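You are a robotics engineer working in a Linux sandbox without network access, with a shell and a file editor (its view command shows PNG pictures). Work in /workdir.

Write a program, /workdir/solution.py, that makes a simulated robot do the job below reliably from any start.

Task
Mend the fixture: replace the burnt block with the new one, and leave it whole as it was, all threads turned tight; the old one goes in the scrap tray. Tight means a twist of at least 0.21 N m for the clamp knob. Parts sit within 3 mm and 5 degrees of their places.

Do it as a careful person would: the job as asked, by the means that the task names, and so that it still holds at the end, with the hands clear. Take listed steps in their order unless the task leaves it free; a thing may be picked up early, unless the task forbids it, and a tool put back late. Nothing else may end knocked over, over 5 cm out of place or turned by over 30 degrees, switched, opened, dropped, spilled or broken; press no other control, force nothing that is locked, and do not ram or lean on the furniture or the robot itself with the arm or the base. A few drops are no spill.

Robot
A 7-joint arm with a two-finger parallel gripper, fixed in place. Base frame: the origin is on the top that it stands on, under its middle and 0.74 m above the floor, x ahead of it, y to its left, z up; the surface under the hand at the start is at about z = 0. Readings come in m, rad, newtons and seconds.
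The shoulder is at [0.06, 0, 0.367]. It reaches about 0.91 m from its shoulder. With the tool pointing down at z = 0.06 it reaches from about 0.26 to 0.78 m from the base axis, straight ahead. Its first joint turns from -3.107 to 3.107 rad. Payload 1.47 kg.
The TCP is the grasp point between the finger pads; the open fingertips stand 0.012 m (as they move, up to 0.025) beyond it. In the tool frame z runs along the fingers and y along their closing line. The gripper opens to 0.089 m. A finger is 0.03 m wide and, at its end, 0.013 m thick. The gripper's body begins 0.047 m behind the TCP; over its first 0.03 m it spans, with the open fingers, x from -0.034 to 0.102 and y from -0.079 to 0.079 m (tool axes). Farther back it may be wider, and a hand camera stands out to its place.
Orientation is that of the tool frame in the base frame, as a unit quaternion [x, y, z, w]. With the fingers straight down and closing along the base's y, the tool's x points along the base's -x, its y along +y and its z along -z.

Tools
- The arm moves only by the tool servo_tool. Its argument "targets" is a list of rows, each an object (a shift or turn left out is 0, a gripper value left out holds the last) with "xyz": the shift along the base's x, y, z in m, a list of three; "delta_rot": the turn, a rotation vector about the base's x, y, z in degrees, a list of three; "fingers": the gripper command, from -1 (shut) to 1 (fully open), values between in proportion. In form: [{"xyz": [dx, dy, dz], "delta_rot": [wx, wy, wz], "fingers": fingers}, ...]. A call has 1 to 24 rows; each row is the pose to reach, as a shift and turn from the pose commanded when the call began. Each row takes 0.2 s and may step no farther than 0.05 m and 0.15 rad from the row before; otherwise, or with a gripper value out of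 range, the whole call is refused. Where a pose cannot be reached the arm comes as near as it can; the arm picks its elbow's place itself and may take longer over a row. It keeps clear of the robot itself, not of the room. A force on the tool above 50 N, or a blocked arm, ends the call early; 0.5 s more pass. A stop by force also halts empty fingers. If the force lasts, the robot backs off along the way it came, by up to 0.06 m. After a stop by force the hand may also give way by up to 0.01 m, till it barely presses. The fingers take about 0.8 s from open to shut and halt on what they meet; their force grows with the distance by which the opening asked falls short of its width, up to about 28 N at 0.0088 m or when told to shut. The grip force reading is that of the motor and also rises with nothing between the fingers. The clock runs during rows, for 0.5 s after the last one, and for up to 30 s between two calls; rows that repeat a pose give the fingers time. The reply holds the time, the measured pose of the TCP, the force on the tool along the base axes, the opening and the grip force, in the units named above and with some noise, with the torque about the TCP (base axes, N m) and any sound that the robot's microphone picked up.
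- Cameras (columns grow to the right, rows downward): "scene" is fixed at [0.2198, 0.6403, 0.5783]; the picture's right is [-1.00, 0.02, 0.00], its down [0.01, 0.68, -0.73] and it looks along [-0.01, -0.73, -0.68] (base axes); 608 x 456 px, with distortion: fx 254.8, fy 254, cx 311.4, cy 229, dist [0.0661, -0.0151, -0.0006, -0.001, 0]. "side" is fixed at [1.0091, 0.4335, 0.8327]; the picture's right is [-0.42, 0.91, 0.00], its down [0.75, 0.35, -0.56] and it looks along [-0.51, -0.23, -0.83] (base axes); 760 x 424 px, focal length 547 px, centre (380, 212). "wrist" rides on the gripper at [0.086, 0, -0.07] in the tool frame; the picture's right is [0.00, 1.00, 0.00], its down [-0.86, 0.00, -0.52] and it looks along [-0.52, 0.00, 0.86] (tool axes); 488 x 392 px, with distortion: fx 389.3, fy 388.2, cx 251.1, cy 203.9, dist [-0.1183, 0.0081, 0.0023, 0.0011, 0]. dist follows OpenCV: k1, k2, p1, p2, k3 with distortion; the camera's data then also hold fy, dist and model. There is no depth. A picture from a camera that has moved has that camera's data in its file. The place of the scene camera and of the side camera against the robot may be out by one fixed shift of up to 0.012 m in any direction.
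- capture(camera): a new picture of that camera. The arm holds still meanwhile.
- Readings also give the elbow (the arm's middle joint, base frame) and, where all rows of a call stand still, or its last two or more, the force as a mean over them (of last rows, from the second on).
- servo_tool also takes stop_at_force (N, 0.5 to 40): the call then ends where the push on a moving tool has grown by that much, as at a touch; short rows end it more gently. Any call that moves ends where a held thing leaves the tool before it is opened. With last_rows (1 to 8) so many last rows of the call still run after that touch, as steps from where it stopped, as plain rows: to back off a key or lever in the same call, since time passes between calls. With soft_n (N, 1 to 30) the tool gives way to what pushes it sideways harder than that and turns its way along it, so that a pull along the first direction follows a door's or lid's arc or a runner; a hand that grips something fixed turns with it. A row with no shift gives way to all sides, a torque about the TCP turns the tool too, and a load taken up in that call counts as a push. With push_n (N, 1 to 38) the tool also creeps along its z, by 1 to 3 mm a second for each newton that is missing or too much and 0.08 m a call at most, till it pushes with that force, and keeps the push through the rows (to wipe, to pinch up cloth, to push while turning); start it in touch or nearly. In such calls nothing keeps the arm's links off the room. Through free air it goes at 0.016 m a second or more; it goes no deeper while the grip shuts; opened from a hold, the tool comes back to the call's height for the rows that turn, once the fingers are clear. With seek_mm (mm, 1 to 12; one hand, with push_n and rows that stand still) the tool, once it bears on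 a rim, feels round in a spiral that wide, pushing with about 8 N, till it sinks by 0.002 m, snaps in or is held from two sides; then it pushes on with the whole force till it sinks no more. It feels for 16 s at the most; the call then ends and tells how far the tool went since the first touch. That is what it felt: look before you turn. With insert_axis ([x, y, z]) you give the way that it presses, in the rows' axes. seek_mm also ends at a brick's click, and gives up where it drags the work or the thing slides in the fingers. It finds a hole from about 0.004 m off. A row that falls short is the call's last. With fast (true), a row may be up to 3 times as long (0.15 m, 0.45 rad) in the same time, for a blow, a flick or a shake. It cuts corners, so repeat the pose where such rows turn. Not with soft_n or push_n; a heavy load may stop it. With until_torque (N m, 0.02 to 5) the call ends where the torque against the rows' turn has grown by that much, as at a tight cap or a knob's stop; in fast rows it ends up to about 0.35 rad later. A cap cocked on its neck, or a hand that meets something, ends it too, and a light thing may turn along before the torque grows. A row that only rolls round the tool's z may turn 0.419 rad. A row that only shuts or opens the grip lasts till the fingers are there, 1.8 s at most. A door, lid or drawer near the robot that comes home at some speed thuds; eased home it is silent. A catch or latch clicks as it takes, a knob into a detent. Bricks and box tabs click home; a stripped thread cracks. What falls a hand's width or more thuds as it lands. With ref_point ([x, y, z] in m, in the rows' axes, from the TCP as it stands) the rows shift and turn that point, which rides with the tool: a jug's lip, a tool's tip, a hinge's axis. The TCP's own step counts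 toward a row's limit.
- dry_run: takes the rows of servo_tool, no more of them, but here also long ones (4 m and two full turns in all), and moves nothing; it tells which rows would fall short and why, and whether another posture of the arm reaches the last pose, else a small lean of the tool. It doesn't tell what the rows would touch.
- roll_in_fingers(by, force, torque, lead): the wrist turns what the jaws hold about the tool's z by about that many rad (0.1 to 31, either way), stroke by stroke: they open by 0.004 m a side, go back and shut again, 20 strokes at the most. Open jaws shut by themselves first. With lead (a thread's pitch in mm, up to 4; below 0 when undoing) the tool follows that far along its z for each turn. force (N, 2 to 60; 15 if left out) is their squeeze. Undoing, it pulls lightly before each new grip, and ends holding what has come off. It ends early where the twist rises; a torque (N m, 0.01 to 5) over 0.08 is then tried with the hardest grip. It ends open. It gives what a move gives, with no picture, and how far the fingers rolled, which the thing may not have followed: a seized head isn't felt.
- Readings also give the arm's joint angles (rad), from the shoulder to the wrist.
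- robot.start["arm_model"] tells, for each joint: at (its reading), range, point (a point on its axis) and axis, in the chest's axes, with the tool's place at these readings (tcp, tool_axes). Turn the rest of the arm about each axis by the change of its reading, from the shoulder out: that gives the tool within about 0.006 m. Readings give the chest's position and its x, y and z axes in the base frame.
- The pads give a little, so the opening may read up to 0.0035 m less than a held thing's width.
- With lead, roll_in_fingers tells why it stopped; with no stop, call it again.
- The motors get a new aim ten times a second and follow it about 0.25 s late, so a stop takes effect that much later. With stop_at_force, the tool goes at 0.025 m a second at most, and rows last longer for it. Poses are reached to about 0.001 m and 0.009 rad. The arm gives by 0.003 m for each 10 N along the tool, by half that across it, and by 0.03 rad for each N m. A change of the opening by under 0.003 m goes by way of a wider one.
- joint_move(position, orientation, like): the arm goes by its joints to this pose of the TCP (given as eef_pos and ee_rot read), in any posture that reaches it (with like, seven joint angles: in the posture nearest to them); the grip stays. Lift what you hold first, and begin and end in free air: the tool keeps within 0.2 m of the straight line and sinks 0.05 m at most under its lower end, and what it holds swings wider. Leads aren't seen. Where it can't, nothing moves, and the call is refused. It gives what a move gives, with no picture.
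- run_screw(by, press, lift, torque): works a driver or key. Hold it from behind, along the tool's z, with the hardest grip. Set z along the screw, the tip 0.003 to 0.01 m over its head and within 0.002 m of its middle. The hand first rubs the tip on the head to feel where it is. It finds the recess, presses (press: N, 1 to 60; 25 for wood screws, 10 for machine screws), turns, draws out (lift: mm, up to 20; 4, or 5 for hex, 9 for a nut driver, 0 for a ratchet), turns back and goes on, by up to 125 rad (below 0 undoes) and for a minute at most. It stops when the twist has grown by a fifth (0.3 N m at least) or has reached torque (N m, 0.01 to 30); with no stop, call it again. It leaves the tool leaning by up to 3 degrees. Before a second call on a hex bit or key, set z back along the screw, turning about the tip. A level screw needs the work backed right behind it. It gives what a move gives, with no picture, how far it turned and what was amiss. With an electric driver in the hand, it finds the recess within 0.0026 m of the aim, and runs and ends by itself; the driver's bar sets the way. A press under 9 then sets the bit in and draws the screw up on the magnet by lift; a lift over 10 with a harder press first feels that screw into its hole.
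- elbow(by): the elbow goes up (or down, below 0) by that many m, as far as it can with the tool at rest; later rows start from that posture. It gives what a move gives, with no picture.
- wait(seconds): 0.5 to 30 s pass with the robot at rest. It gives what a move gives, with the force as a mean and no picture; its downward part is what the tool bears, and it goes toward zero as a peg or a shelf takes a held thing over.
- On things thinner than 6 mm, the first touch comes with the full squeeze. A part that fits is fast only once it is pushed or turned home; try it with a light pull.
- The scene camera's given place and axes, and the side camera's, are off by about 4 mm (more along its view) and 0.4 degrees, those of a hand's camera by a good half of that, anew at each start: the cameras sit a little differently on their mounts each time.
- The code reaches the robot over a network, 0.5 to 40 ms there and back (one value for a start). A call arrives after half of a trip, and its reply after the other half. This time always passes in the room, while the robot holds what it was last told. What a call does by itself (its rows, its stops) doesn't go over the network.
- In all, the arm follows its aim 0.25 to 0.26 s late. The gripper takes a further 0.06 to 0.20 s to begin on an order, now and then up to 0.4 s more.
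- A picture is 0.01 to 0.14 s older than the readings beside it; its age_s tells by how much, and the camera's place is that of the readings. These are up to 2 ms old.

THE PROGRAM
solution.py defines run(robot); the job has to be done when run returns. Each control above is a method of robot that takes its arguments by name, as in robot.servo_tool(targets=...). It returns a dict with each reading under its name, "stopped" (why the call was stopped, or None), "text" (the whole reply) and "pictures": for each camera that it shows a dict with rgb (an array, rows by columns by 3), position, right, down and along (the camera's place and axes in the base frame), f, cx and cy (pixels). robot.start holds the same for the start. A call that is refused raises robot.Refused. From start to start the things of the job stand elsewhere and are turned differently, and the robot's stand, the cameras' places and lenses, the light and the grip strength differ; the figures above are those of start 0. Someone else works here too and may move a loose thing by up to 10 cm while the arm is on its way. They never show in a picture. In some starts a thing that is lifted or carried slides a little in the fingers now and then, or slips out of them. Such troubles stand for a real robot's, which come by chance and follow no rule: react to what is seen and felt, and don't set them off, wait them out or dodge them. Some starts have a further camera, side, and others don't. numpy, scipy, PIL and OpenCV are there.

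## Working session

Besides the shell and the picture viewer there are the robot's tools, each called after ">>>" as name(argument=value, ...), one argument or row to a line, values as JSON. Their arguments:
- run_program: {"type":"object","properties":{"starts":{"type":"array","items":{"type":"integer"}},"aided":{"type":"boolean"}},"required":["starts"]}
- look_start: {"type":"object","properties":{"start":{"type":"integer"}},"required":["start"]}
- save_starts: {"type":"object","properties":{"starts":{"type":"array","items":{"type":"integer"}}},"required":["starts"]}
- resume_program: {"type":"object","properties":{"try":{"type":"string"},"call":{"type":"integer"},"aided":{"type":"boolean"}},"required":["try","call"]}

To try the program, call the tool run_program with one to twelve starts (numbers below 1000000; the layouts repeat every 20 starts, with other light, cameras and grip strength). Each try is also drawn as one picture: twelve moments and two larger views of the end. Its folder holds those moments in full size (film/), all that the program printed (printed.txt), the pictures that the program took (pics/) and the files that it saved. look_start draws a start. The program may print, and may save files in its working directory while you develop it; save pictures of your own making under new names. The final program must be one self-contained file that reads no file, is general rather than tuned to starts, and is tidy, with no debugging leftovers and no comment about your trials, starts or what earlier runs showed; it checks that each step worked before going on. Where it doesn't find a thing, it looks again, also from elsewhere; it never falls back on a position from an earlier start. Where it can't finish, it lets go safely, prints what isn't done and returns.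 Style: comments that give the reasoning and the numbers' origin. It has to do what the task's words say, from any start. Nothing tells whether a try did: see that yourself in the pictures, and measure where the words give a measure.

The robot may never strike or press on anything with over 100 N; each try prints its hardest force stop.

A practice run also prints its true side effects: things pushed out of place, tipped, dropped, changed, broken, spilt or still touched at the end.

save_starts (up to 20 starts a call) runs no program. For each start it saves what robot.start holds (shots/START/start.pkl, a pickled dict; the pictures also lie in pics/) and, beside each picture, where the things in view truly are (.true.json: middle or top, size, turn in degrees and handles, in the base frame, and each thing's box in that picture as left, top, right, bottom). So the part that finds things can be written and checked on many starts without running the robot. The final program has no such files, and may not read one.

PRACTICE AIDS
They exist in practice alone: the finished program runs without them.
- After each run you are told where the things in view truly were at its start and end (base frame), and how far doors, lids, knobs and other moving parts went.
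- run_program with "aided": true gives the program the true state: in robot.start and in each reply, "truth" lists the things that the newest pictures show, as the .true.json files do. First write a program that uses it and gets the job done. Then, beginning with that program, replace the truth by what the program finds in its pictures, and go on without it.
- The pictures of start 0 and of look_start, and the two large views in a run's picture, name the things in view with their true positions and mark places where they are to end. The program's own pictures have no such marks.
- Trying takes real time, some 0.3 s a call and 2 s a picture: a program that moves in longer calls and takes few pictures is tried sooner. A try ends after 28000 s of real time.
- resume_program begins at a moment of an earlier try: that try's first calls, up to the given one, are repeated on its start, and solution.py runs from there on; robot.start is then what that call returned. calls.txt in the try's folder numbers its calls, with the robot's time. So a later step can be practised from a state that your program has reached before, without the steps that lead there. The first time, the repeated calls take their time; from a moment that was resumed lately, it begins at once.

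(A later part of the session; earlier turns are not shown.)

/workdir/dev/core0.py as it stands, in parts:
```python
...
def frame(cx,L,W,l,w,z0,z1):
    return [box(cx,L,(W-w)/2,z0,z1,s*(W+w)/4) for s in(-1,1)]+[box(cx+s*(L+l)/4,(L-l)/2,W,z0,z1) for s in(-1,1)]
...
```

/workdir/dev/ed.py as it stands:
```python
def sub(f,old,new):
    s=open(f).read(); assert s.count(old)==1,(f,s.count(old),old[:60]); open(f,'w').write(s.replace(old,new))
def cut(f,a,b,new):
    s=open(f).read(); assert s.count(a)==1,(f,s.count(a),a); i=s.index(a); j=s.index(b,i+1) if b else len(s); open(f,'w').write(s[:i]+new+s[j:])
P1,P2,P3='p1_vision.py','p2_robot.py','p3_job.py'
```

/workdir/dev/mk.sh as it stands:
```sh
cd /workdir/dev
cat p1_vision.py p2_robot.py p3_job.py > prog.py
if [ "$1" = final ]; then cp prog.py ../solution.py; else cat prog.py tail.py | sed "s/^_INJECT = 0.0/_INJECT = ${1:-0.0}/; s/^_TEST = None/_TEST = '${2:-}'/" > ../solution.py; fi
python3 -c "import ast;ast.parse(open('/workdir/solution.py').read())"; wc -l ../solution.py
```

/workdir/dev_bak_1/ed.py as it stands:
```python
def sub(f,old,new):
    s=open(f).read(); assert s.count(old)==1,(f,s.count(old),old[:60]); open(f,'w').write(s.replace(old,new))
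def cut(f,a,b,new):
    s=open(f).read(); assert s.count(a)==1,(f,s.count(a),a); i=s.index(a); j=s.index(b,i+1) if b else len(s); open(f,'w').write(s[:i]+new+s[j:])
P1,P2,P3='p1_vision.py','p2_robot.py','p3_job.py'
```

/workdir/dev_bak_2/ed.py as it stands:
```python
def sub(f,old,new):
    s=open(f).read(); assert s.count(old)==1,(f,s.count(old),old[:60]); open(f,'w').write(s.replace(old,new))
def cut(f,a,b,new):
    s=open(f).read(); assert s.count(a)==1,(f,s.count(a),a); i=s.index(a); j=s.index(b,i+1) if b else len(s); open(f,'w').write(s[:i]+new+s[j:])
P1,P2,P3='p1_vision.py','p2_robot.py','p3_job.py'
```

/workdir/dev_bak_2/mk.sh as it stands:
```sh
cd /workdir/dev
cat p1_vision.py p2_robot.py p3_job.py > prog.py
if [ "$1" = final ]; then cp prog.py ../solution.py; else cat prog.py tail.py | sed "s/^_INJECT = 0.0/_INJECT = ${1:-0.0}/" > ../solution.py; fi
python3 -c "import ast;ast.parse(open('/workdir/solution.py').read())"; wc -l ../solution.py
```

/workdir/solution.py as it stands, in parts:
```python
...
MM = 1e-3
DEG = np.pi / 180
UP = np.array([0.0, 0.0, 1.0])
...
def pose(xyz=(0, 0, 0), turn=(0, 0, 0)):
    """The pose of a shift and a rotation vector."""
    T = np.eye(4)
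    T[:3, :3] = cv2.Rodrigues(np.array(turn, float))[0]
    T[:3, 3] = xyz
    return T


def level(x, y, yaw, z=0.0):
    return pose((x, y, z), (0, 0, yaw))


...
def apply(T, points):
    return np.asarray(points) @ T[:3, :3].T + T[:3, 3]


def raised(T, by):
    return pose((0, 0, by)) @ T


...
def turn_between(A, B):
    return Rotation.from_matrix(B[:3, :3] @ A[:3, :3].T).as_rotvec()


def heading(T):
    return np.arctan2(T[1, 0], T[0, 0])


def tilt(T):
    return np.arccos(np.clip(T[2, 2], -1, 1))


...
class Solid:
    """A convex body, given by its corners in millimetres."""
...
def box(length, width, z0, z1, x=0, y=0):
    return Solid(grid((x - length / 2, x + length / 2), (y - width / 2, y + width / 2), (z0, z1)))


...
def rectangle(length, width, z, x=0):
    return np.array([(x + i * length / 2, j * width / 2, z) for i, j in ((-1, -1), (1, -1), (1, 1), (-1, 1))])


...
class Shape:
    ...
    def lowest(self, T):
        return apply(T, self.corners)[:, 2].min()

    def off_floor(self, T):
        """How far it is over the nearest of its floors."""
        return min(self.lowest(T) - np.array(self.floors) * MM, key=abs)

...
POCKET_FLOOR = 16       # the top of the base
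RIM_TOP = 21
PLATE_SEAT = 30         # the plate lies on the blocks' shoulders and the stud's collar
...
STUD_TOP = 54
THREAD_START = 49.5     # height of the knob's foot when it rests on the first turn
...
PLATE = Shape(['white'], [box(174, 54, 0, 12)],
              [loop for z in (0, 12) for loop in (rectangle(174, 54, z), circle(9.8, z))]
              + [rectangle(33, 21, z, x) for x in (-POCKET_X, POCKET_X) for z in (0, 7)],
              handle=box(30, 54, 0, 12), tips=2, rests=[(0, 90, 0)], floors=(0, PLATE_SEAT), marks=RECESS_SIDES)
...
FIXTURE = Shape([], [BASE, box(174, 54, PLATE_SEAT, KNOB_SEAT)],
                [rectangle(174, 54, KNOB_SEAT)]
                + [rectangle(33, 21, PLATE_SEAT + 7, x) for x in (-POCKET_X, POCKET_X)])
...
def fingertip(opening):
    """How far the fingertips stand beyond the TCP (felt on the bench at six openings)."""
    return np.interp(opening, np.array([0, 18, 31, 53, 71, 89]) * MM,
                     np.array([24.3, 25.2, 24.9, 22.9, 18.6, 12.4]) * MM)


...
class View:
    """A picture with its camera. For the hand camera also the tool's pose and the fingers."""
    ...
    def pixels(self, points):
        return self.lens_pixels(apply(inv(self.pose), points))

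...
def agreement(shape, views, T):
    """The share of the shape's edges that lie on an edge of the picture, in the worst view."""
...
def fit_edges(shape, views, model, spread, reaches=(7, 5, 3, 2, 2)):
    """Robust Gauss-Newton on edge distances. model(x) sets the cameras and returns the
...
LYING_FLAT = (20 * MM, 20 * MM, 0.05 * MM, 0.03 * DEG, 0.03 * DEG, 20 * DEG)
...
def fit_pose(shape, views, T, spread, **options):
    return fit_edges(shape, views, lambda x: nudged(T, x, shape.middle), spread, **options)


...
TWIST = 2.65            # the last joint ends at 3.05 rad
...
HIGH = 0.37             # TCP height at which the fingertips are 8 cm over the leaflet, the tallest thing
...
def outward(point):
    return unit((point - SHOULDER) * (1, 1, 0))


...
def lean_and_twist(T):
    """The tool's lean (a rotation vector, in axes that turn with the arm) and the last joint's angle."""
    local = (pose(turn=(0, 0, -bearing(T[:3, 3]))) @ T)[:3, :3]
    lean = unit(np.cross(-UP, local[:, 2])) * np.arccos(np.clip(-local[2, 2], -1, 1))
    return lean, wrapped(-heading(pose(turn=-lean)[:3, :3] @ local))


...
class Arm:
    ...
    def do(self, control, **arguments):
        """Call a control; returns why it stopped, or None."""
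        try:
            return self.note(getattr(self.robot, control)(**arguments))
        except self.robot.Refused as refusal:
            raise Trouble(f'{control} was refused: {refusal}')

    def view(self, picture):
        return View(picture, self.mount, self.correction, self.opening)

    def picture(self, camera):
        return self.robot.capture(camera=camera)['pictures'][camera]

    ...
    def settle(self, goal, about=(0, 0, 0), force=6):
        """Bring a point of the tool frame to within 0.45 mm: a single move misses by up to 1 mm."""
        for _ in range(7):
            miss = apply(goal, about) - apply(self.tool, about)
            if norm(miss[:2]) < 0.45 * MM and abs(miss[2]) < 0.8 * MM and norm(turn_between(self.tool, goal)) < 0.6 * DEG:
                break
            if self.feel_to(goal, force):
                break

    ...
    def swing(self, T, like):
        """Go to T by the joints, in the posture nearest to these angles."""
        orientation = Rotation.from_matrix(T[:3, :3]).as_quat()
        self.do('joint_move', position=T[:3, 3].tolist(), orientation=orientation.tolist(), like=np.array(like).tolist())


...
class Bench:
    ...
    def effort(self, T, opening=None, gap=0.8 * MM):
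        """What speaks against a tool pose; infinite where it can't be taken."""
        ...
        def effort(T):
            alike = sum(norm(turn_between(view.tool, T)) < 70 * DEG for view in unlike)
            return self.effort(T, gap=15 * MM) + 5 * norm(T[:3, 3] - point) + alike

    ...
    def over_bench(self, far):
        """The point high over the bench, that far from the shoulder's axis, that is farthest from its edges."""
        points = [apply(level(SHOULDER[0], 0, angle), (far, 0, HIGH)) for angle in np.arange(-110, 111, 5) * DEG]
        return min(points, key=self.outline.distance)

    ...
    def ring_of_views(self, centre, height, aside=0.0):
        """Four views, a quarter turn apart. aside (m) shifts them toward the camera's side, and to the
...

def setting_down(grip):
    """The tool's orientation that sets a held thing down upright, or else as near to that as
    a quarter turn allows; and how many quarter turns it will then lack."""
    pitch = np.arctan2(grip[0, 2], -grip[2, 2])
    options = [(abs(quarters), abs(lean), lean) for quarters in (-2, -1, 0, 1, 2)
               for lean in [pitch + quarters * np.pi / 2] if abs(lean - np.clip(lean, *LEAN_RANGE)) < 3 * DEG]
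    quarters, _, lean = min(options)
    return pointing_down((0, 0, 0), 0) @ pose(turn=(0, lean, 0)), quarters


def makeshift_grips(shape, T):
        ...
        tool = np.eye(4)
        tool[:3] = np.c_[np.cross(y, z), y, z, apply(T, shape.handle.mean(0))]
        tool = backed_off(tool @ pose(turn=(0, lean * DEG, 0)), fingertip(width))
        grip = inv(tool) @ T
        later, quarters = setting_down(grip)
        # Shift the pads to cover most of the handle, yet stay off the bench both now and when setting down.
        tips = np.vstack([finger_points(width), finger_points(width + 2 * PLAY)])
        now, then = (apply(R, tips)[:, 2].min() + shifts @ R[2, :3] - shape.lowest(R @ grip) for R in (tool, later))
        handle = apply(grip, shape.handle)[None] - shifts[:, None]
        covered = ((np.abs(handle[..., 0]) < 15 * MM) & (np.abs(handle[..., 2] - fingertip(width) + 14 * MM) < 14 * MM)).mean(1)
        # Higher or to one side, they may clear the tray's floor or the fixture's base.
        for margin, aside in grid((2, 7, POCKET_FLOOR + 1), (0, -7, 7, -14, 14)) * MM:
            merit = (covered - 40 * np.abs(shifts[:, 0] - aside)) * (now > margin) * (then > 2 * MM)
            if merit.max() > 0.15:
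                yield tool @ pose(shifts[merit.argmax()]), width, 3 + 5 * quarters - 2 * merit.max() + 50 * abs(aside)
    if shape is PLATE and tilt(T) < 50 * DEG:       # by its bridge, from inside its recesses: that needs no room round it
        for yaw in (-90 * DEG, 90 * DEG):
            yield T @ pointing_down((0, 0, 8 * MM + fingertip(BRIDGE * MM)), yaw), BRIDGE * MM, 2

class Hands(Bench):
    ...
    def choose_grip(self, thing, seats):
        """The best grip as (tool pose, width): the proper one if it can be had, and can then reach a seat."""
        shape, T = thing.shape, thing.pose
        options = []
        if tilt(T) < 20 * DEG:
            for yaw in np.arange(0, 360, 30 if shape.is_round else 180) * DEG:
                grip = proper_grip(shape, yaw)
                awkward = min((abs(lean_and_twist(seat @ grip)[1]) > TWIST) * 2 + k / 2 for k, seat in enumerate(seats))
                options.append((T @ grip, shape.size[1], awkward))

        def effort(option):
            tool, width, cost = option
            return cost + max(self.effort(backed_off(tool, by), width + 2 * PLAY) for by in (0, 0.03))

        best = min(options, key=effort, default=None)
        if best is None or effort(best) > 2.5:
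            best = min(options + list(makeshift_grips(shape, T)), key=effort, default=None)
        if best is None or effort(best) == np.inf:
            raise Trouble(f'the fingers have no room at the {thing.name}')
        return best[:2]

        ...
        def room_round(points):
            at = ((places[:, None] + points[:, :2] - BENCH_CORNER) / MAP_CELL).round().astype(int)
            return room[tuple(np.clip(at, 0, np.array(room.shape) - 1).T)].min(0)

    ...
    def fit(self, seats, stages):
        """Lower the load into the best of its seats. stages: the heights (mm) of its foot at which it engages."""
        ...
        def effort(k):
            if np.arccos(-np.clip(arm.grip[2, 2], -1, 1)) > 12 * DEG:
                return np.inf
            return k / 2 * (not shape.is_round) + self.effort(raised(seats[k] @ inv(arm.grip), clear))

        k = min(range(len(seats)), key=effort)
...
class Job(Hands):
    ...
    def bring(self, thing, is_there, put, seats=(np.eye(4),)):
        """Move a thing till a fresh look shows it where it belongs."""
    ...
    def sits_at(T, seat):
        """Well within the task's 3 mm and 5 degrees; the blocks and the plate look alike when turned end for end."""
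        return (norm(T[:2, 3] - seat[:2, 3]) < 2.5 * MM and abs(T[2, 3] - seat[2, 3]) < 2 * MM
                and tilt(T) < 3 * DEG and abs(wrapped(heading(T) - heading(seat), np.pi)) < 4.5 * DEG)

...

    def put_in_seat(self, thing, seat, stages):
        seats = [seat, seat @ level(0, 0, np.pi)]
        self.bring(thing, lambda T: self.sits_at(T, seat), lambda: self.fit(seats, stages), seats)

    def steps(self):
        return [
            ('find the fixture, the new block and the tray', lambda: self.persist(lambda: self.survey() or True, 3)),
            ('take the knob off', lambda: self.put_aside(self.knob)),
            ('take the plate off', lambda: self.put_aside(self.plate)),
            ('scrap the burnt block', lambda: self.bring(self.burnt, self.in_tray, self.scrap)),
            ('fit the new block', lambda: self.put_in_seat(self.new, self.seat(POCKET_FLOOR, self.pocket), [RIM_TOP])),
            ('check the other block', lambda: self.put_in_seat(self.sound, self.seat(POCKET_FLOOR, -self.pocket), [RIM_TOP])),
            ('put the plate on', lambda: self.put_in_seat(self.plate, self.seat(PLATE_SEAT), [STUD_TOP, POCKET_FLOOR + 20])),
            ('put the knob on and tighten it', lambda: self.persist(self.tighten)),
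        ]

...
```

```bash
cd /workdir; ls runs | tail -15; cat dev/tail.py | head -70; grep -n -i "plate" runs/028_start102/log.txt | head -40
```

```text
027_start62
027_start65
027_start66
028_start100
028_start101
028_start102
028_start104
028_start105
028_start106
028_start107
028_start108
028_start109
028_start110
028_start111
028_start112


# ---- development logging
import time as _time
_ROBOT = {}
import builtins as _b, sys as _sys
_LOG = open('log.txt', 'w')
def print(*a, **k):
    _b.print(*a, file=_LOG, flush=True)
    if _sys._getframe(1).f_lineno < _TAIL and not str(a[0]).startswith('done') and 'slipped' not in str(a[0]): _b.print(f"#{_ROBOT.get('n')}", *a)
_TAIL = _sys._getframe().f_lineno
def _fmt(T): return 'None' if T is None else f'{np.round(T[:3,3]*1000,1).tolist()} yaw {heading(T)/DEG:.1f} tilt {tilt(T)/DEG:.1f}'
_NAMES = {'knob': 'clamp knob', 'guide plate': 'guide plate', 'burnt block': 'burnt block', 'new block': 'block', 'sound block': 'block', 'scrap tray': 'scrap tray', 'leaflet': 'fixture leaflet'}
def _err(thing, T):
    c = apply(T, thing.shape.middle)
    L = [t for t in _ROBOT.get('truth', []) if t['name'] == _NAMES[thing.name]]
    if not L: return ''
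    t = min(L, key=lambda t: norm(np.array(t['centre']) - c))
    return f" ERR {np.round((c-t['centre'])*1000,1).tolist()} dyaw {wrapped(heading(T)-t['yaw']*DEG,np.pi)/DEG:.1f} truetilt {t['tilt']}"
def _wrap(cls, name, after=None, before=None):
    f = getattr(cls, name)
    def g(self, *a, **k):
        if before: before(self, *a, **k)
        r = f(self, *a, **k)
        if after: after(self, r, *a, **k)
        return r
    setattr(cls, name, g)
def _picture(self, camera):
    r = self.robot.capture(camera=camera); _ROBOT['n'] = _ROBOT.get('n', 0) + 1
    _ROBOT['truth'] = r.get('truth', []); return r['pictures'][camera]
Arm.picture = _picture
def _do(self, r, control, **k):
    _ROBOT['n'] = _ROBOT.get('n', 0) + 1; p = self.reply
    t = k.get('targets', [])
    if r or control != 'servo_tool' or 'push_n' in k or 'reach' in p['text'] or 'sound' in p['text'] or 'hear' in p['text'] or (len(t) == 1 and 'fingers' in t[0]):
        extra = ' | '.join(l for l in p['text'].split('\n') if not l.startswith(('eef', 'ee_rot', 'joint', 'elbow', 'chest', 'clock', 'stops so')))
        if control != 'wait': print(f"   #{_ROBOT['n']} t={p['clock']} {control}", {a: b for a, b in k.items() if a != 'targets'}, p['eef_pos'], f'j7 {self.twist:.2f}', extra[:330])
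_wrap(Arm, 'do', _do)
_wrap(Arm, 'raise_elbow', before=lambda s: print(f"   #{_ROBOT['n']} at", s.reply['eef_pos'], s.reply['joint angles'], 'lack', round(elbow_above(wrist_centre(s.tool))[2] - s.reply['elbow'][2], 3)))
_wrap(Arm, 'settle', lambda s, r, goal, about=(0,0,0), **k: print(f"   #{_ROBOT['n']} settled", np.round((apply(s.tool,about)-apply(goal,about))*1000,1), np.round(turn_between(goal,s.tool)/DEG,1)))
_wrap(Bench, 'recognise', lambda s, r, thing, *a: print(f" #{_ROBOT['n']} recognise{len(a[0])} {thing.name} {r[0]:.2f} {_fmt(r[1])}{_err(thing, r[1])}"))
_wrap(Bench, 'survey', lambda s, r: print(' survey: frame', _fmt(s.frame), _err(s.plate, s.plate.pose), 'corr', np.round(s.arm.correction[:3,3]*1000,1), np.round(turn_between(np.eye(4), s.arm.correction)/DEG,2), '\n  leaflet', _fmt(s.leaflet.pose), '\n  tray', _fmt(s.tray.pose), '\n  new', _fmt(s.new.pose), 'pocket', s.pocket))
_wrap(Hands, 'measure_grip', lambda s, r, v: print(f" #{_ROBOT['n']} grip {s.held.name} {r} {np.round(s.arm.grip[:3,3]*1000,1)} pitch {np.arctan2(s.arm.grip[0,2],-s.arm.grip[2,2])/DEG:.1f}{_err(s.held, s.arm.tool @ s.arm.grip)}"))
_wrap(Hands, 'close_on', before=lambda s, thing, tool, width: print(f" #{_ROBOT['n']} close_on {thing.name} {_fmt(thing.pose)}{_err(thing, thing.pose)} lean {np.round(lean_and_twist(tool)[0]/DEG)} twist {lean_and_twist(tool)[1]:.2f} w {width:.3f}"))
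_wrap(Bench, 'lose', before=lambda s: _b.print(f"#{_ROBOT['n']} {'inj' if _ROBOT.get('inj') == _ROBOT['n'] else 'LOST'} {s.held.name} z {(s.arm.tool @ s.arm.grip)[2, 3]:.3f}"))
_wrap(Hands, 'let_go', before=lambda s: print(f" #{_ROBOT['n']} let_go {s.held.name} {_fmt(s.arm.tool @ s.arm.grip)}"))
_likeness = likeness
def likeness(shape, views, T):
    r = _likeness(shape, views, T)
    if _ROBOT.get('k', 0) != _ROBOT['n']:
        _ROBOT['k'] = _ROBOT['n']; print(f"      like {r:.2f} edges {agreement(shape, views, T):.2f} colour {min(colour_share(shape, v, T) for v in views):.2f}")
    return r
_INJECT = 0.0
_follow = Arm.follow
def _drop(self, path, **options):
    job = _ROBOT['job']; rng = _ROBOT['rng']
    long = len(path) > 3 and job.held and (not options or options.get('stop_at_force') == 15)
    key = long and (job.held.name, job.burnt.pose is not None and norm(job.burnt.pose[:2, 3] - job.frame[:2, 3]) < .1)
    if long and key not in _ROBOT.setdefault('keys', set()) and rng.random() < _INJECT * (0.3 if options else 2):
        _ROBOT['keys'].add(key)
        _ROBOT['drops'] = _ROBOT.get('drops', 0) + 1
        k = int(rng.integers(len(path) // 2, len(path)) if options else rng.integers(1, min(len(path), 7))); leg = (path + [path[-1]] * 3)[:k + 3]
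        start = self.before = self.tool; f = float(min(2 * (self.opening + 0.012) / FULL_OPENING - 1, 1))
        rows = [dict({'xyz': (T[:3, 3] - start[:3, 3]).tolist(), 'delta_rot': (turn_between(start, T) / DEG).tolist()}, **({'fingers': f} if j >= k else {})) for j, T in enumerate(leg)]
        self.do('servo_tool', targets=rows[:24]); self.follow([raised(self.tool, 0.02)]); self.before = start; self.set_opening(0)
        _ROBOT['inj'] = _ROBOT['n']
        return 'the held thing left the tool'
    return _follow(self, path, **options)
Arm.follow = _drop
def _init(self, r, robot):
57: #67 recognise1 guide plate 0.99 [520.6, 250.3, 30.0] yaw 0.2 tilt 0.0 ERR [0.6, 0.3, -0.0] dyaw 0.2 truetilt 0
61: #70 close_on guide plate [520.2, 250.4, 30.0] yaw 0.3 tilt 0.0 ERR [0.2, 0.4, -0.0] dyaw 0.3 truetilt 0 lean [-0. -0.  0.] twist -2.65 w 0.054
66: #76 grip guide plate True [ 0.7  0.5 24.6] pitch 0.5 ERR [0.7, 0.5, -0.2] dyaw 0.3 truetilt 0
68: #78 let_go guide plate [315.5, 144.7, -0.0] yaw -89.7 tilt 0.3
72: #82 recognise1 guide plate 1.00 [315.3, 144.4, 0.0] yaw -89.6 tilt 0.0 ERR [0.3, 0.4, 0.0] dyaw 0.4 truetilt 0
73:done: take the plate off
146: #150 recognise1 guide plate 1.00 [315.3, 144.5, -0.0] yaw -89.6 tilt 0.0 ERR [0.3, 0.5, -0.0] dyaw 0.4 truetilt 0
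151: #154 close_on guide plate [315.0, 145.0, -0.1] yaw -89.6 tilt 0.0 ERR [0.0, 1.0, -0.1] dyaw 0.4 truetilt 0 lean [-0.  0.  0.] twist -1.06 w 0.054
157: #164 grip guide plate True [-0.5  0.5 24.6] pitch -0.0 ERR [0.6, -0.3, 0.2] dyaw 0.5 truetilt 0
161: #168 let_go guide plate [520.8, 250.2, 29.4] yaw -180.0 tilt 0.4
165: #172 recognise1 guide plate 1.00 [520.5, 251.2, 30.0] yaw -179.9 tilt 0.0 ERR [0.5, 0.2, -0.0] dyaw 0.1 truetilt 0
166:done: put the plate on
```

```bash
cd /workdir; bash dev/mk.sh final; awk 'length>120{print FILENAME":"FNR": "length": "$0}' dev/p1_vision.py dev/p2_robot.py dev/p3_job.py; grep -n -i -E "trial|start[s ]|tried|run[s ]|earlier|practice" dev/prog.py | grep -E '#|"""'
```

```text
1647 ../solution.py
dev/p1_vision.py:225: 123:     solids=[box(44, 30, 0, 14), Solid(np.vstack([rectangle(32, 20, 14), rectangle(32, 20, 18.5), rectangle(29, 17, 20)]))],
dev/p1_vision.py:238: 124:              [Solid([corner for z in (0, 27.5) for size in ((128.5, 99), (119, 108.5)) for corner in rectangle(*size, z)])],
dev/p1_vision.py:470: 123:     needed = agreement(shape, views, free) - 0.08 + 0.05 * min(shape.lowest(free) / MM, 0)     # nothing is under the bench
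dev/p1_vision.py:475: 121:             trials.insert(0, fit_pose(shape, views, raised(flat, -shape.off_floor(flat)), LYING_FLAT, reaches=(4, 3, 2)))
dev/p1_vision.py:492: 122:             mean = cv2.remap(view.rgb.astype('f').mean(2), view.pixels(marks).astype('f'), None, cv2.INTER_LINEAR).mean(0)
dev/p2_robot.py:196: 122:             if norm(miss[:2]) < 0.45 * MM and abs(miss[2]) < 0.8 * MM and norm(turn_between(self.tool, goal)) < 0.6 * DEG:
dev/p2_robot.py:214: 121:         self.do('joint_move', position=T[:3, 3].tolist(), orientation=orientation.tolist(), like=np.array(like).tolist())
dev/p2_robot.py:438: 122:             yield self.ring_of_views(self.over_bench(far), HIGH) + [View(self.arm.picture(name)) for name in self.cameras]
dev/p2_robot.py:543: 124:         self.frame = fit_edges(FIXTURE, views, model, LYING_FLAT + (3 * MM,) * 3 + (0.5 * DEG,) * 3, (12, 9, 6, 4, 3, 2, 2))
dev/p3_job.py:46: 128:         covered = ((np.abs(handle[..., 0]) < 15 * MM) & (np.abs(handle[..., 2] - fingertip(width) + 14 * MM) < 14 * MM)).mean(1)
dev/p3_job.py:52: 122:     if shape is PLATE and tilt(T) < 50 * DEG:       # by its bridge, from inside its recesses: that needs no room round it
dev/p3_job.py:170: 127:             T = pose(turn=lean * np.cross(outward(np.r_[xy, 0]), UP)) @ level(0, 0, yaw) @ setting_down(arm.grip)[0] @ arm.grip
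dev/p3_job.py:205: 123:         # If it will still lie toppled, the next grip has to lean: that needs the middle of the reach, and the arm's plane.
dev/p3_job.py:222: 125:             left = np.minimum(room_round(apply(T, shape.points)), room_round(apply(T @ inv(arm.grip), fingertips)) + 10 * MM)
dev/p3_job.py:229: 125:         spots = [(apply(self.tray.pose, offset)[:2], heading(self.tray.pose) + k * np.pi / 2, lean, 20 * norm(offset) + lean)
dev/p3_job.py:327: 123:         return norm(T[:2, 3] - self.frame[:2, 3]) < 3.5 * MM and T[2, 3] < (THREAD_START + 2.5) * MM and tilt(T) < 10 * DEG
dev/p3_job.py:410: 126:             ('check the other block', lambda: self.put_in_seat(self.sound, self.seat(POCKET_FLOOR, -self.pocket), [RIM_TOP])),
dev/p3_job.py:411: 125:             ('put the plate on', lambda: self.put_in_seat(self.plate, self.seat(PLATE_SEAT), [STUD_TOP, POCKET_FLOOR + 20])),
213:THREAD_START = 49.5     # height of the knob's foot when it rests on the first turn
767:    The twist runs on from the last joint's reading, so that it never meets its end."""
829:        """Run the poses as rows. They count from the measured pose, which makes up for any sag."""
1003:        back = (self.arm.before - self.arm.tool)[:2, 3]         # the arm runs on some 6 cm before it stops
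```

```bash
cd /workdir; cp -r dev dev_bak_3; cd dev; cat > /tmp/e1.py <<'EOF'
import sys; sys.path.insert(0,'.')
from ed import *
sub(P1,"""    solids=[box(44, 30, 0, 14), Solid(np.vstack([rectangle(32, 20, 14), rectangle(32, 20, 18.5), rectangle(29, 17, 20)]))],
""","""    solids=[box(44, 30, 0, 14),
            Solid(np.vstack([rectangle(32, 20, 14), rectangle(32, 20, 18.5), rectangle(29, 17, 20)]))],
""")
sub(P1,"""             [Solid([corner for z in (0, 27.5) for size in ((128.5, 99), (119, 108.5)) for corner in rectangle(*size, z)])],
""","""             [Solid(np.vstack([rectangle(*size, z) for z in (0, 27.5) for size in ((128.5, 99), (119, 108.5))]))],
""")
sub(P1,"""    needed = agreement(shape, views, free) - 0.08 + 0.05 * min(shape.lowest(free) / MM, 0)     # nothing is under the bench
""","""    sunk = max(-shape.lowest(free) / MM, 0)         # nothing is under the bench, so such a fit counts for less
    needed = agreement(shape, views, free) - 0.08 - 0.05 * sunk
""")
sub(P1,"""            trials.insert(0, fit_pose(shape, views, raised(flat, -shape.off_floor(flat)), LYING_FLAT, reaches=(4, 3, 2)))
""","""            on_floor = raised(flat, -shape.off_floor(flat))
            trials.insert(0, fit_pose(shape, views, on_floor, LYING_FLAT, reaches=(4, 3, 2)))
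""")
sub(P1,"""            mean = cv2.remap(view.rgb.astype('f').mean(2), view.pixels(marks).astype('f'), None, cv2.INTER_LINEAR).mean(0)
""","""            grey = view.rgb.astype('f').mean(2)
            mean = cv2.remap(grey, view.pixels(marks).astype('f'), None, cv2.INTER_LINEAR).mean(0)
""")
sub(P2,"""            miss = apply(goal, about) - apply(self.tool, about)
            if norm(miss[:2]) < 0.45 * MM and abs(miss[2]) < 0.8 * MM and norm(turn_between(self.tool, goal)) < 0.6 * DEG:
""","""            miss, askew = apply(goal, about) - apply(self.tool, about), norm(turn_between(self.tool, goal))
            if norm(miss[:2]) < 0.45 * MM and abs(miss[2]) < 0.8 * MM and askew < 0.6 * DEG:
""")
sub(P2,"""        orientation = Rotation.from_matrix(T[:3, :3]).as_quat()
        self.do('joint_move', position=T[:3, 3].tolist(), orientation=orientation.tolist(), like=np.array(like).tolist())
""","""        orientation = Rotation.from_matrix(T[:3, :3]).as_quat().tolist()
        self.do('joint_move', position=T[:3, 3].tolist(), orientation=orientation, like=np.array(like).tolist())
""")
sub(P2,"""            yield self.ring_of_views(self.over_bench(far), HIGH) + [View(self.arm.picture(name)) for name in self.cameras]
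""","""            views = self.ring_of_views(self.over_bench(far), HIGH)
            yield views + [View(self.arm.picture(name)) for name in self.cameras]
""")
sub(P2,"""        self.frame = fit_edges(FIXTURE, views, model, LYING_FLAT + (3 * MM,) * 3 + (0.5 * DEG,) * 3, (12, 9, 6, 4, 3, 2, 2))
""","""        mount_error = (3 * MM,) * 3 + (0.5 * DEG,) * 3      # about twice what the data sheet states for each axis
        self.frame = fit_edges(FIXTURE, views, model, LYING_FLAT + mount_error, (12, 9, 6, 4, 3, 2, 2))
""")
sub(P3,"""        handle = apply(grip, shape.handle)[None] - shifts[:, None]
        covered = ((np.abs(handle[..., 0]) < 15 * MM) & (np.abs(handle[..., 2] - fingertip(width) + 14 * MM) < 14 * MM)).mean(1)
""","""        off_pad = np.abs(apply(grip, shape.handle)[None] - shifts[:, None] - (fingertip(width) - 14 * MM) * UP)
        covered = ((off_pad[..., 0] < 15 * MM) & (off_pad[..., 2] < 14 * MM)).mean(1)       # a pad is 30 by 28 mm
""")
sub(P3,"""    if shape is PLATE and tilt(T) < 50 * DEG:       # by its bridge, from inside its recesses: that needs no room round it
""","""    if shape is PLATE and tilt(T) < 50 * DEG:       # by its bridge, from inside its recesses: needs no room round it
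""")
sub(P3,"""            T = pose(turn=lean * np.cross(outward(np.r_[xy, 0]), UP)) @ level(0, 0, yaw) @ setting_down(arm.grip)[0] @ arm.grip
""","""            leaning = pose(turn=lean * np.cross(outward(np.r_[xy, 0]), UP))
            T = leaning @ level(0, 0, yaw) @ setting_down(arm.grip)[0] @ arm.grip
""")
sub(P3,"""        # If it will still lie toppled, the next grip has to lean: that needs the middle of the reach, and the arm's plane.
        tool, toppled = setting_down(arm.grip)[0], setting_down(arm.grip)[1] > 0
""","""        # If it will still lie toppled, the next grip has to lean: that needs mid reach, and the arm's plane.
        tool, quarters = setting_down(arm.grip)
        toppled = quarters > 0
""")
sub(P3,"""            left = np.minimum(room_round(apply(T, shape.points)), room_round(apply(T @ inv(arm.grip), fingertips)) + 10 * MM)
""","""            left = np.minimum(room_round(apply(T, shape.points)),
                              room_round(apply(T @ inv(arm.grip), fingertips)) + 10 * MM)
""")
sub(P3,"""        spots = [(apply(self.tray.pose, offset)[:2], heading(self.tray.pose) + k * np.pi / 2, lean, 20 * norm(offset) + lean)
""","""        tray = self.tray.pose
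        spots = [(apply(tray, offset)[:2], heading(tray) + k * np.pi / 2, lean, 20 * norm(offset) + lean)
""")
sub(P3,"""        return norm(T[:2, 3] - self.frame[:2, 3]) < 3.5 * MM and T[2, 3] < (THREAD_START + 2.5) * MM and tilt(T) < 10 * DEG
""","""        on_axis = norm(T[:2, 3] - self.frame[:2, 3]) < 3.5 * MM and tilt(T) < 10 * DEG
        return on_axis and T[2, 3] < (THREAD_START + 2.5) * MM
""")
sub(P3,"""    def put_in_seat(self, thing, seat, stages):
        seats = [seat, seat @ level(0, 0, np.pi)]
        self.bring(thing, lambda T: self.sits_at(T, seat), lambda: self.fit(seats, stages), seats)
""","""    def put_in_seat(self, thing, seat, stages):
        seats = [seat, seat @ level(0, 0, np.pi)]
        self.bring(thing, lambda T: self.sits_at(T, seat), lambda: self.fit(seats, stages), seats)

    def put_in_pocket(self, block, x):
        self.put_in_seat(block, self.seat(POCKET_FLOOR, x), [RIM_TOP])

    def put_plate_on(self):
        \"\"\"It goes over the stud first, and then its recesses go over the blocks' tops.\"\"\"
        self.put_in_seat(self.plate, self.seat(PLATE_SEAT), [STUD_TOP, POCKET_FLOOR + 20])
""")
sub(P3,"""            ('fit the new block', lambda: self.put_in_seat(self.new, self.seat(POCKET_FLOOR, self.pocket), [RIM_TOP])),
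            ('check the other block', lambda: self.put_in_seat(self.sound, self.seat(POCKET_FLOOR, -self.pocket), [RIM_TOP])),
            ('put the plate on', lambda: self.put_in_seat(self.plate, self.seat(PLATE_SEAT), [STUD_TOP, POCKET_FLOOR + 20])),
""","""            ('fit the new block', lambda: self.put_in_pocket(self.new, self.pocket)),
            ('check the other block', lambda: self.put_in_pocket(self.sound, -self.pocket)),
            ('put the plate on', self.put_plate_on),
""")
# plate goes back as it was
sub(P3,"""def setting_down(grip):
""","""def seat_cost(shape, k):
    \"\"\"A part fits in any of its seats, but the plate goes back the way round that it was if the arm allows.\"\"\"
    return 1.5 * k * (shape is PLATE)


def setting_down(grip):
""")
sub(P3,"""                awkward = min((abs(lean_and_twist(seat @ grip)[1]) > TWIST) * 2 + k / 2 for k, seat in enumerate(seats))
""","""                awkward = min(2 * (abs(lean_and_twist(seat @ grip)[1]) > TWIST - 0.1) + seat_cost(shape, k)
                              for k, seat in enumerate(seats))
""")
sub(P3,"""            return k / 2 * (not shape.is_round) + self.effort(raised(seats[k] @ inv(arm.grip), clear))
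""","""            return seat_cost(shape, k) + self.effort(raised(seats[k] @ inv(arm.grip), clear))
""")
EOF
python3 /tmp/e1.py; cd ..; bash dev/mk.sh final; awk 'length>120{print FILENAME":"FNR": "length": "$0}' solution.py; python3 -m pyflakes solution.py 2>&1 | head; grep -n "seats=\|np.eye(4),)" solution.py
```

```text
1671 ../solution.py
python3.13: No module named pyflakes
1518:    def bring(self, thing, is_there, put, seats=(np.eye(4),)):
```

```bash
cd /workdir/dev; cat > /tmp/e2.py <<'EOF'
import sys; sys.path.insert(0,'.')
from ed import *
sub(P2,"# about twice what the data sheet states for each axis","# a little over the stated 2 mm and 0.2 degrees")
sub(P3,"seats=(np.eye(4),)):","seats=()):")
sub(P3,"""                awkward = min(2 * (abs(lean_and_twist(seat @ grip)[1]) > TWIST - 0.1) + seat_cost(shape, k)
                              for k, seat in enumerate(seats))
                options.append((T @ grip, shape.size[1], awkward))
""","""                awkward = [2 * (abs(lean_and_twist(seat @ grip)[1]) > TWIST - 0.1) + seat_cost(shape, k)
                           for k, seat in enumerate(seats)]
                options.append((T @ grip, shape.size[1], min(awkward, default=0)))
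""")
EOF
python3 /tmp/e2.py; cd ..; bash dev/mk.sh final; md5sum solution.py
```

```text
1671 ../solution.py
448a24dfc0beb8cd64182c8aec6f0823  solution.py
```

>>> run_program(
  starts=[1006,1007,1008,1009,1010,1011,1012,1013,1014,1015,1016,1017],
)

```text
start 1006: the program ran to its end; ended at 692 s after 272 calls; force stops 0; side effects: none; picture: runs/029_start1006/film.png
truly, at the start (base frame, m): block middle [0.522, 0.2, 0.026], turned -180.0 degrees; block middle [0.74, -0.007, 0.01], turned -166.0 degrees; guide plate middle [0.47, 0.2, 0.036], turned -180.0 degrees; clamp knob middle [0.47, 0.2, 0.057], turned -180.0 degrees; burnt block middle [0.418, 0.2, 0.026], turned -180.0 degrees; scrap top [0.279, 0.227, 0.004], turned -177.0 degrees; scrap tray middle [0.279, 0.227, 0.014], turned -177.0 degrees; fixture leaflet middle [0.442, -0.022, 0.133], turned 176.0 degrees
truly, at the end (base frame, m): block middle [0.522, 0.2, 0.026], turned 180.0 degrees; block middle [0.418, 0.2, 0.026], turned 180.0 degrees; guide plate middle [0.469, 0.199, 0.036], turned 180.0 degrees; clamp knob middle [0.47, 0.2, 0.057], turned 78.0 degrees; burnt block middle [0.279, 0.226, 0.014], turned -177.0 degrees; scrap top [0.279, 0.226, 0.004], turned -178.0 degrees; fixture leaflet middle [0.442, -0.022, 0.133], turned 176.0 degrees; scrap tray middle [0.279, 0.226, 0.014], turned -178.0 degrees
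done: find the fixture, the new block and the tray
done: take the knob off
done: take the plate off
done: scrap the burnt block
done: fit the new block
done: check the other block
done: put the plate on
done: put the knob on and tighten it
The fixture is mended; the knob took 0.37 N m.

start 1007: the program ran to its end; ended at 714 s after 276 calls; force stops 0; side effects: none; picture: runs/029_start1007/film.png
truly, at the start (base frame, m): block middle [0.25, -0.572, 0.026], turned 90.0 degrees; block middle [0.2, -0.7, 0.01], turned 27.0 degrees; guide plate middle [0.25, -0.52, 0.036], turned 90.0 degrees; clamp knob middle [0.25, -0.52, 0.057], turned 90.0 degrees; burnt block middle [0.25, -0.468, 0.026], turned 90.0 degrees; scrap top [0.263, -0.324, 0.004], turned 101.0 degrees; fixture leaflet middle [-0.068, -0.465, 0.133], turned 80.0 degrees; scrap tray middle [0.263, -0.324, 0.014], turned 101.0 degrees
truly, at the end (base frame, m): block middle [0.25, -0.572, 0.026], turned 90.0 degrees; block middle [0.25, -0.468, 0.026], turned -90.0 degrees; guide plate middle [0.249, -0.521, 0.036], turned 90.0 degrees; clamp knob middle [0.25, -0.52, 0.057], turned 3.0 degrees; burnt block middle [0.263, -0.325, 0.014], turned 101.0 degrees; scrap top [0.263, -0.324, 0.004], turned 101.0 degrees; scrap tray middle [0.263, -0.324, 0.014], turned 101.0 degrees; exchange stand middle [0.317, -0.705, 0.005], turned 63.0 degrees; fixture leaflet middle [-0.068, -0.465, 0.133], turned 80.0 degrees
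done: find the fixture, the new block and the tray
done: take the knob off
done: take the plate off
done: scrap the burnt block
done: fit the new block
done: check the other block
done: put the plate on
done: put the knob on and tighten it
The fixture is mended; the knob took 0.38 N m.

start 1008: the program ran to its end; ended at 685 s after 250 calls; force stops 0; side effects: none; picture: runs/029_start1008/film.png
truly, at the start (base frame, m): block middle [0.428, -0.25, 0.026], turned 0.0 degrees; block middle [0.239, -0.3, 0.014], turned 94.0 degrees; guide plate middle [0.48, -0.25, 0.036], turned 0.0 degrees; clamp knob middle [0.48, -0.25, 0.057], turned 0.0 degrees; burnt block middle [0.532, -0.25, 0.026], turned 0.0 degrees; scrap top [0.708, -0.207, 0.004], turned 16.0 degrees; exchange stand middle [0.29, -0.313, 0.005], turned 8.0 degrees
truly, at the end (base frame, m): block middle [0.428, -0.25, 0.026], turned 0.0 degrees; block middle [0.532, -0.25, 0.026], turned 180.0 degrees; guide plate middle [0.479, -0.25, 0.036], turned 0.0 degrees; clamp knob middle [0.48, -0.25, 0.057], turned -71.0 degrees; burnt block middle [0.707, -0.207, 0.014], turned 17.0 degrees; scrap top [0.708, -0.207, 0.004], turned 16.0 degrees; exchange stand middle [0.29, -0.313, 0.005], turned 8.0 degrees; scrap tray middle [0.708, -0.207, 0.014], turned 16.0 degrees; fixture leaflet middle [0.608, 0.074, 0.133], turned -11.0 degrees
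done: find the fixture, the new block and the tray
done: take the knob off
done: take the plate off
done: scrap the burnt block
done: fit the new block
done: check the other block
the guide plate has slipped out of the fingers; trying again
done: put the plate on
done: put the knob on and tighten it
The fixture is mended; the knob took 0.36 N m.

start 1009: the program ran to its end; ended at 677 s after 262 calls; force stops 0; side effects: none; picture: runs/029_start1009/film.png
truly, at the start (base frame, m): block middle [0.2, 0.378, 0.026], turned 90.0 degrees; block middle [0.336, 0.221, 0.01], turned 113.0 degrees; guide plate middle [0.2, 0.43, 0.036], turned 90.0 degrees; clamp knob middle [0.2, 0.43, 0.057], turned 90.0 degrees; burnt block middle [0.2, 0.482, 0.026], turned 90.0 degrees; scrap top [0.232, 0.679, 0.004], turned 120.0 degrees; fixture leaflet middle [-0.034, 0.546, 0.133], turned 96.0 degrees; exchange stand middle [0.069, 0.196, 0.005], turned 66.0 degrees
truly, at the end (base frame, m): block middle [0.2, 0.378, 0.026], turned 90.0 degrees; block middle [0.2, 0.482, 0.026], turned 90.0 degrees; guide plate middle [0.2, 0.43, 0.036], turned 89.0 degrees; clamp knob middle [0.2, 0.43, 0.057], turned 6.0 degrees; burnt block middle [0.231, 0.678, 0.014], turned 120.0 degrees; scrap top [0.232, 0.679, 0.004], turned 120.0 degrees; fixture leaflet middle [-0.034, 0.546, 0.133], turned 96.0 degrees; scrap tray middle [0.232, 0.679, 0.014], turned 120.0 degrees
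done: find the fixture, the new block and the tray
done: take the knob off
done: take the plate off
done: scrap the burnt block
done: fit the new block
done: check the other block
done: put the plate on
done: put the knob on and tighten it
The fixture is mended; the knob took 0.37 N m.

start 1010: the program ran to its end; ended at 710 s after 266 calls; force stops 0; side effects: none; picture: runs/029_start1010/film.png
truly, at the start (base frame, m): block middle [0.409, 0.197, 0.026], turned 45.0 degrees; block middle [0.282, 0.056, 0.01], turned -119.0 degrees; guide plate middle [0.445, 0.233, 0.036], turned 45.0 degrees; clamp knob middle [0.445, 0.233, 0.057], turned 45.0 degrees; burnt block middle [0.482, 0.27, 0.026], turned 45.0 degrees; scrap top [0.67, 0.339, 0.004], turned 72.0 degrees
truly, at the end (base frame, m): block middle [0.409, 0.196, 0.026], turned 45.0 degrees; block middle [0.482, 0.27, 0.026], turned -135.0 degrees; guide plate middle [0.445, 0.232, 0.036], turned 45.0 degrees; clamp knob middle [0.445, 0.233, 0.057], turned -41.0 degrees; burnt block middle [0.67, 0.335, 0.014], turned 72.0 degrees; scrap top [0.67, 0.339, 0.004], turned 72.0 degrees; fixture leaflet middle [0.351, 0.521, 0.133], turned 63.0 degrees; scrap tray middle [0.67, 0.339, 0.014], turned 72.0 degrees
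done: find the fixture, the new block and the tray
done: take the knob off
done: take the plate off
done: scrap the burnt block
done: fit the new block
done: check the other block
the guide plate did not go in; trying again
done: put the plate on
done: put the knob on and tighten it
The fixture is mended; the knob took 0.38 N m.

start 1011: the program ran to its end; ended at 634 s after 225 calls; force stops 0; side effects: none; picture: runs/029_start1011/film.png
truly, at the start (base frame, m): block middle [0.472, 0.25, 0.026], turned -180.0 degrees; block middle [0.667, 0.131, 0.01], turned 39.0 degrees; guide plate middle [0.42, 0.25, 0.036], turned -180.0 degrees; clamp knob middle [0.42, 0.25, 0.057], turned -180.0 degrees; burnt block middle [0.368, 0.25, 0.026], turned -180.0 degrees; scrap top [0.16, 0.29, 0.004], turned 160.0 degrees; scrap tray middle [0.16, 0.29, 0.014], turned 160.0 degrees
truly, at the end (base frame, m): block middle [0.472, 0.25, 0.026], turned 180.0 degrees; block middle [0.368, 0.25, 0.026], turned 0.0 degrees; guide plate middle [0.419, 0.25, 0.036], turned 180.0 degrees; clamp knob middle [0.42, 0.25, 0.057], turned 97.0 degrees; burnt block middle [0.164, 0.302, 0.014], turned -110.0 degrees; scrap top [0.16, 0.29, 0.004], turned 160.0 degrees; exchange stand middle [0.585, 0.132, 0.005], turned -177.0 degrees; fixture leaflet middle [0.449, -0.062, 0.133], turned -171.0 degrees; scrap tray middle [0.16, 0.29, 0.014], turned 160.0 degrees
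done: find the fixture, the new block and the tray
done: take the knob off
done: take the plate off
done: scrap the burnt block
done: fit the new block
done: check the other block
done: put the plate on
done: put the knob on and tighten it
The fixture is mended; the knob took 0.36 N m.

start 1012: the program ran to its end; ended at 662 s after 247 calls; force stops 0; side effects: none; picture: runs/029_start1012/film.png
truly, at the start (base frame, m): block middle [0.409, 0.126, 0.026], turned 45.0 degrees; block middle [0.384, 0.238, 0.01], turned -157.0 degrees; guide plate middle [0.445, 0.163, 0.036], turned 45.0 degrees; clamp knob middle [0.445, 0.163, 0.057], turned 45.0 degrees; burnt block middle [0.482, 0.199, 0.026], turned 45.0 degrees; scrap top [0.652, 0.392, 0.004], turned 47.0 degrees; fixture leaflet middle [0.325, 0.441, 0.133], turned 48.0 degrees; scrap tray middle [0.652, 0.392, 0.014], turned 47.0 degrees; exchange stand middle [0.227, 0.135, 0.005], turned 47.0 degrees
truly, at the end (base frame, m): block middle [0.408, 0.126, 0.026], turned 45.0 degrees; block middle [0.482, 0.199, 0.026], turned -135.0 degrees; guide plate middle [0.445, 0.162, 0.036], turned 44.0 degrees; clamp knob middle [0.445, 0.163, 0.057], turned -42.0 degrees; burnt block middle [0.651, 0.393, 0.014], turned 45.0 degrees; scrap top [0.652, 0.392, 0.004], turned 47.0 degrees; fixture leaflet middle [0.325, 0.441, 0.133], turned 48.0 degrees; exchange stand middle [0.227, 0.135, 0.005], turned 47.0 degrees
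done: find the fixture, the new block and the tray
done: take the knob off
done: take the plate off
done: scrap the burnt block
done: fit the new block
done: check the other block
done: put the plate on
done: put the knob on and tighten it
The fixture is mended; the knob took 0.38 N m.

start 1013: the program ran to its end; ended at 683 s after 267 calls; force stops 0; side effects: none; picture: runs/029_start1013/film.png
truly, at the start (base frame, m): block middle [0.522, 0.25, 0.026], turned -180.0 degrees; block middle [0.694, 0.338, 0.01], turned 112.0 degrees; guide plate middle [0.47, 0.25, 0.036], turned -180.0 degrees; clamp knob middle [0.47, 0.25, 0.057], turned -180.0 degrees; burnt block middle [0.418, 0.25, 0.026], turned -180.0 degrees; scrap top [0.183, 0.269, 0.004], turned 170.0 degrees; fixture leaflet middle [0.472, -0.068, 0.133], turned 176.0 degrees; scrap tray middle [0.183, 0.269, 0.014], turned 170.0 degrees; exchange stand middle [0.658, 0.217, 0.005], turned -168.0 degrees
truly, at the end (base frame, m): block middle [0.522, 0.25, 0.026], turned 180.0 degrees; block middle [0.418, 0.25, 0.026], turned 0.0 degrees; guide plate middle [0.469, 0.25, 0.036], turned 179.0 degrees; clamp knob middle [0.47, 0.25, 0.057], turned 100.0 degrees; burnt block middle [0.205, 0.264, 0.014], turned 170.0 degrees; scrap top [0.182, 0.269, 0.004], turned 170.0 degrees; exchange stand middle [0.658, 0.217, 0.005], turned -168.0 degrees; fixture leaflet middle [0.472, -0.068, 0.133], turned 176.0 degrees
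done: find the fixture, the new block and the tray
done: take the knob off
done: take the plate off
done: scrap the burnt block
done: fit the new block
done: check the other block
done: put the plate on
done: put the knob on and tighten it
The fixture is mended; the knob took 0.37 N m.

start 1014: the program ran to its end; ended at 729 s after 290 calls; force stops 0; side effects: none; picture: runs/029_start1014/film.png
truly, at the start (base frame, m): block middle [0.25, -0.572, 0.026], turned 90.0 degrees; block middle [0.259, -0.728, 0.01], turned 26.0 degrees; guide plate middle [0.25, -0.52, 0.036], turned 90.0 degrees; clamp knob middle [0.25, -0.52, 0.057], turned 90.0 degrees; burnt block middle [0.25, -0.468, 0.026], turned 90.0 degrees; scrap top [0.274, -0.263, 0.004], turned 74.0 degrees; scrap tray middle [0.274, -0.263, 0.014], turned 74.0 degrees
truly, at the end (base frame, m): block middle [0.249, -0.572, 0.026], turned 90.0 degrees; block middle [0.25, -0.468, 0.026], turned 90.0 degrees; guide plate middle [0.249, -0.521, 0.036], turned 89.0 degrees; clamp knob middle [0.25, -0.52, 0.057], turned -23.0 degrees; burnt block middle [0.275, -0.264, 0.014], turned 74.0 degrees; scrap top [0.274, -0.263, 0.004], turned 74.0 degrees; exchange stand middle [0.138, -0.636, 0.005], turned 82.0 degrees; fixture leaflet middle [-0.076, -0.503, 0.133], turned 79.0 degrees; scrap tray middle [0.274, -0.263, 0.014], turned 74.0 degrees
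done: find the fixture, the new block and the tray
done: take the knob off
done: take the plate off
done: scrap the burnt block
done: fit the new block
done: check the other block
done: put the plate on
done: put the knob on and tighten it
The fixture is mended; the knob took 0.37 N m.

start 1015: the program ran to its end; ended at 700 s after 406 calls; force stops 0; side effects: none; picture: runs/029_start1015/film.png
truly, at the start (base frame, m): block middle [0.409, 0.197, 0.026], turned 45.0 degrees; block middle [0.505, 0.058, 0.01], turned 44.0 degrees; guide plate middle [0.445, 0.233, 0.036], turned 45.0 degrees; clamp knob middle [0.445, 0.233, 0.057], turned 45.0 degrees; burnt block middle [0.482, 0.27, 0.026], turned 45.0 degrees; scrap top [0.653, 0.365, 0.004], turned 19.0 degrees
truly, at the end (base frame, m): block middle [0.409, 0.197, 0.026], turned 45.0 degrees; block middle [0.482, 0.27, 0.026], turned 45.0 degrees; guide plate middle [0.421, 0.339, 0.006], turned 43.0 degrees; clamp knob middle [0.556, 0.173, 0.015], turned 0.0 degrees; burnt block middle [0.654, 0.366, 0.014], turned 19.0 degrees; scrap top [0.653, 0.365, 0.004], turned 19.0 degrees; fixture leaflet middle [0.326, 0.505, 0.133], turned 45.0 degrees; scrap tray middle [0.653, 0.365, 0.014], turned 19.0 degrees
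done: find the fixture, the new block and the tray
done: take the knob off
done: take the plate off
done: scrap the burnt block
done: fit the new block
done: check the other block
the guide plate is no longer as it was; trying again
Stopped: it kept going wrong. Not done: put the plate on, put the knob on and tighten it.

start 1016: the program ran to its end; ended at 638 s after 242 calls; force stops 0; side effects: none; picture: runs/029_start1016/film.png
truly, at the start (base frame, m): block middle [0.428, -0.25, 0.026], turned 0.0 degrees; block middle [0.297, -0.206, 0.01], turned -3.0 degrees; guide plate middle [0.48, -0.25, 0.036], turned 0.0 degrees; clamp knob middle [0.48, -0.25, 0.057], turned 0.0 degrees; burnt block middle [0.532, -0.25, 0.026], turned 0.0 degrees; scrap top [0.685, -0.294, 0.004], turned -1.0 degrees; fixture leaflet middle [0.578, 0.094, 0.133], turned 1.0 degrees; exchange stand middle [0.195, -0.237, 0.005], turned -32.0 degrees
truly, at the end (base frame, m): block middle [0.427, -0.25, 0.026], turned 0.0 degrees; block middle [0.531, -0.251, 0.026], turned 0.0 degrees; guide plate middle [0.479, -0.25, 0.036], turned -1.0 degrees; clamp knob middle [0.48, -0.25, 0.057], turned -100.0 degrees; burnt block middle [0.684, -0.294, 0.014], turned -2.0 degrees; scrap top [0.685, -0.294, 0.004], turned -1.0 degrees; scrap tray middle [0.685, -0.294, 0.014], turned -1.0 degrees
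done: find the fixture, the new block and the tray
done: take the knob off
done: take the plate off
done: scrap the burnt block
done: fit the new block
done: check the other block
done: put the plate on
done: put the knob on and tighten it
The fixture is mended; the knob took 0.38 N m.

start 1017: the program ran to its end; ended at 720 s after 281 calls; force stops 0; side effects: none; picture: runs/029_start1017/film.png
truly, at the start (base frame, m): block middle [0.25, -0.572, 0.026], turned 90.0 degrees; block middle [0.197, -0.681, 0.01], turned 81.0 degrees; guide plate middle [0.25, -0.52, 0.036], turned 90.0 degrees; clamp knob middle [0.25, -0.52, 0.057], turned 90.0 degrees; burnt block middle [0.25, -0.468, 0.026], turned 90.0 degrees; scrap top [0.292, -0.233, 0.004], turned 95.0 degrees; fixture leaflet middle [-0.058, -0.556, 0.133], turned 73.0 degrees
truly, at the end (base frame, m): block middle [0.25, -0.572, 0.026], turned 90.0 degrees; block middle [0.25, -0.468, 0.026], turned 90.0 degrees; guide plate middle [0.25, -0.52, 0.036], turned 89.0 degrees; clamp knob middle [0.25, -0.52, 0.057], turned -12.0 degrees; burnt block middle [0.291, -0.233, 0.014], turned 94.0 degrees; scrap top [0.292, -0.233, 0.004], turned 95.0 degrees; fixture leaflet middle [-0.058, -0.556, 0.133], turned 73.0 degrees; exchange stand middle [0.266, -0.775, 0.005], turned 85.0 degrees
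done: find the fixture, the new block and the tray
done: take the knob off
done: take the plate off
done: scrap the burnt block
the new block is no longer as it was; trying again
done: fit the new block
done: check the other block
done: put the plate on
done: put the knob on and tighten it
The fixture is mended; the knob took 0.38 N m.
```

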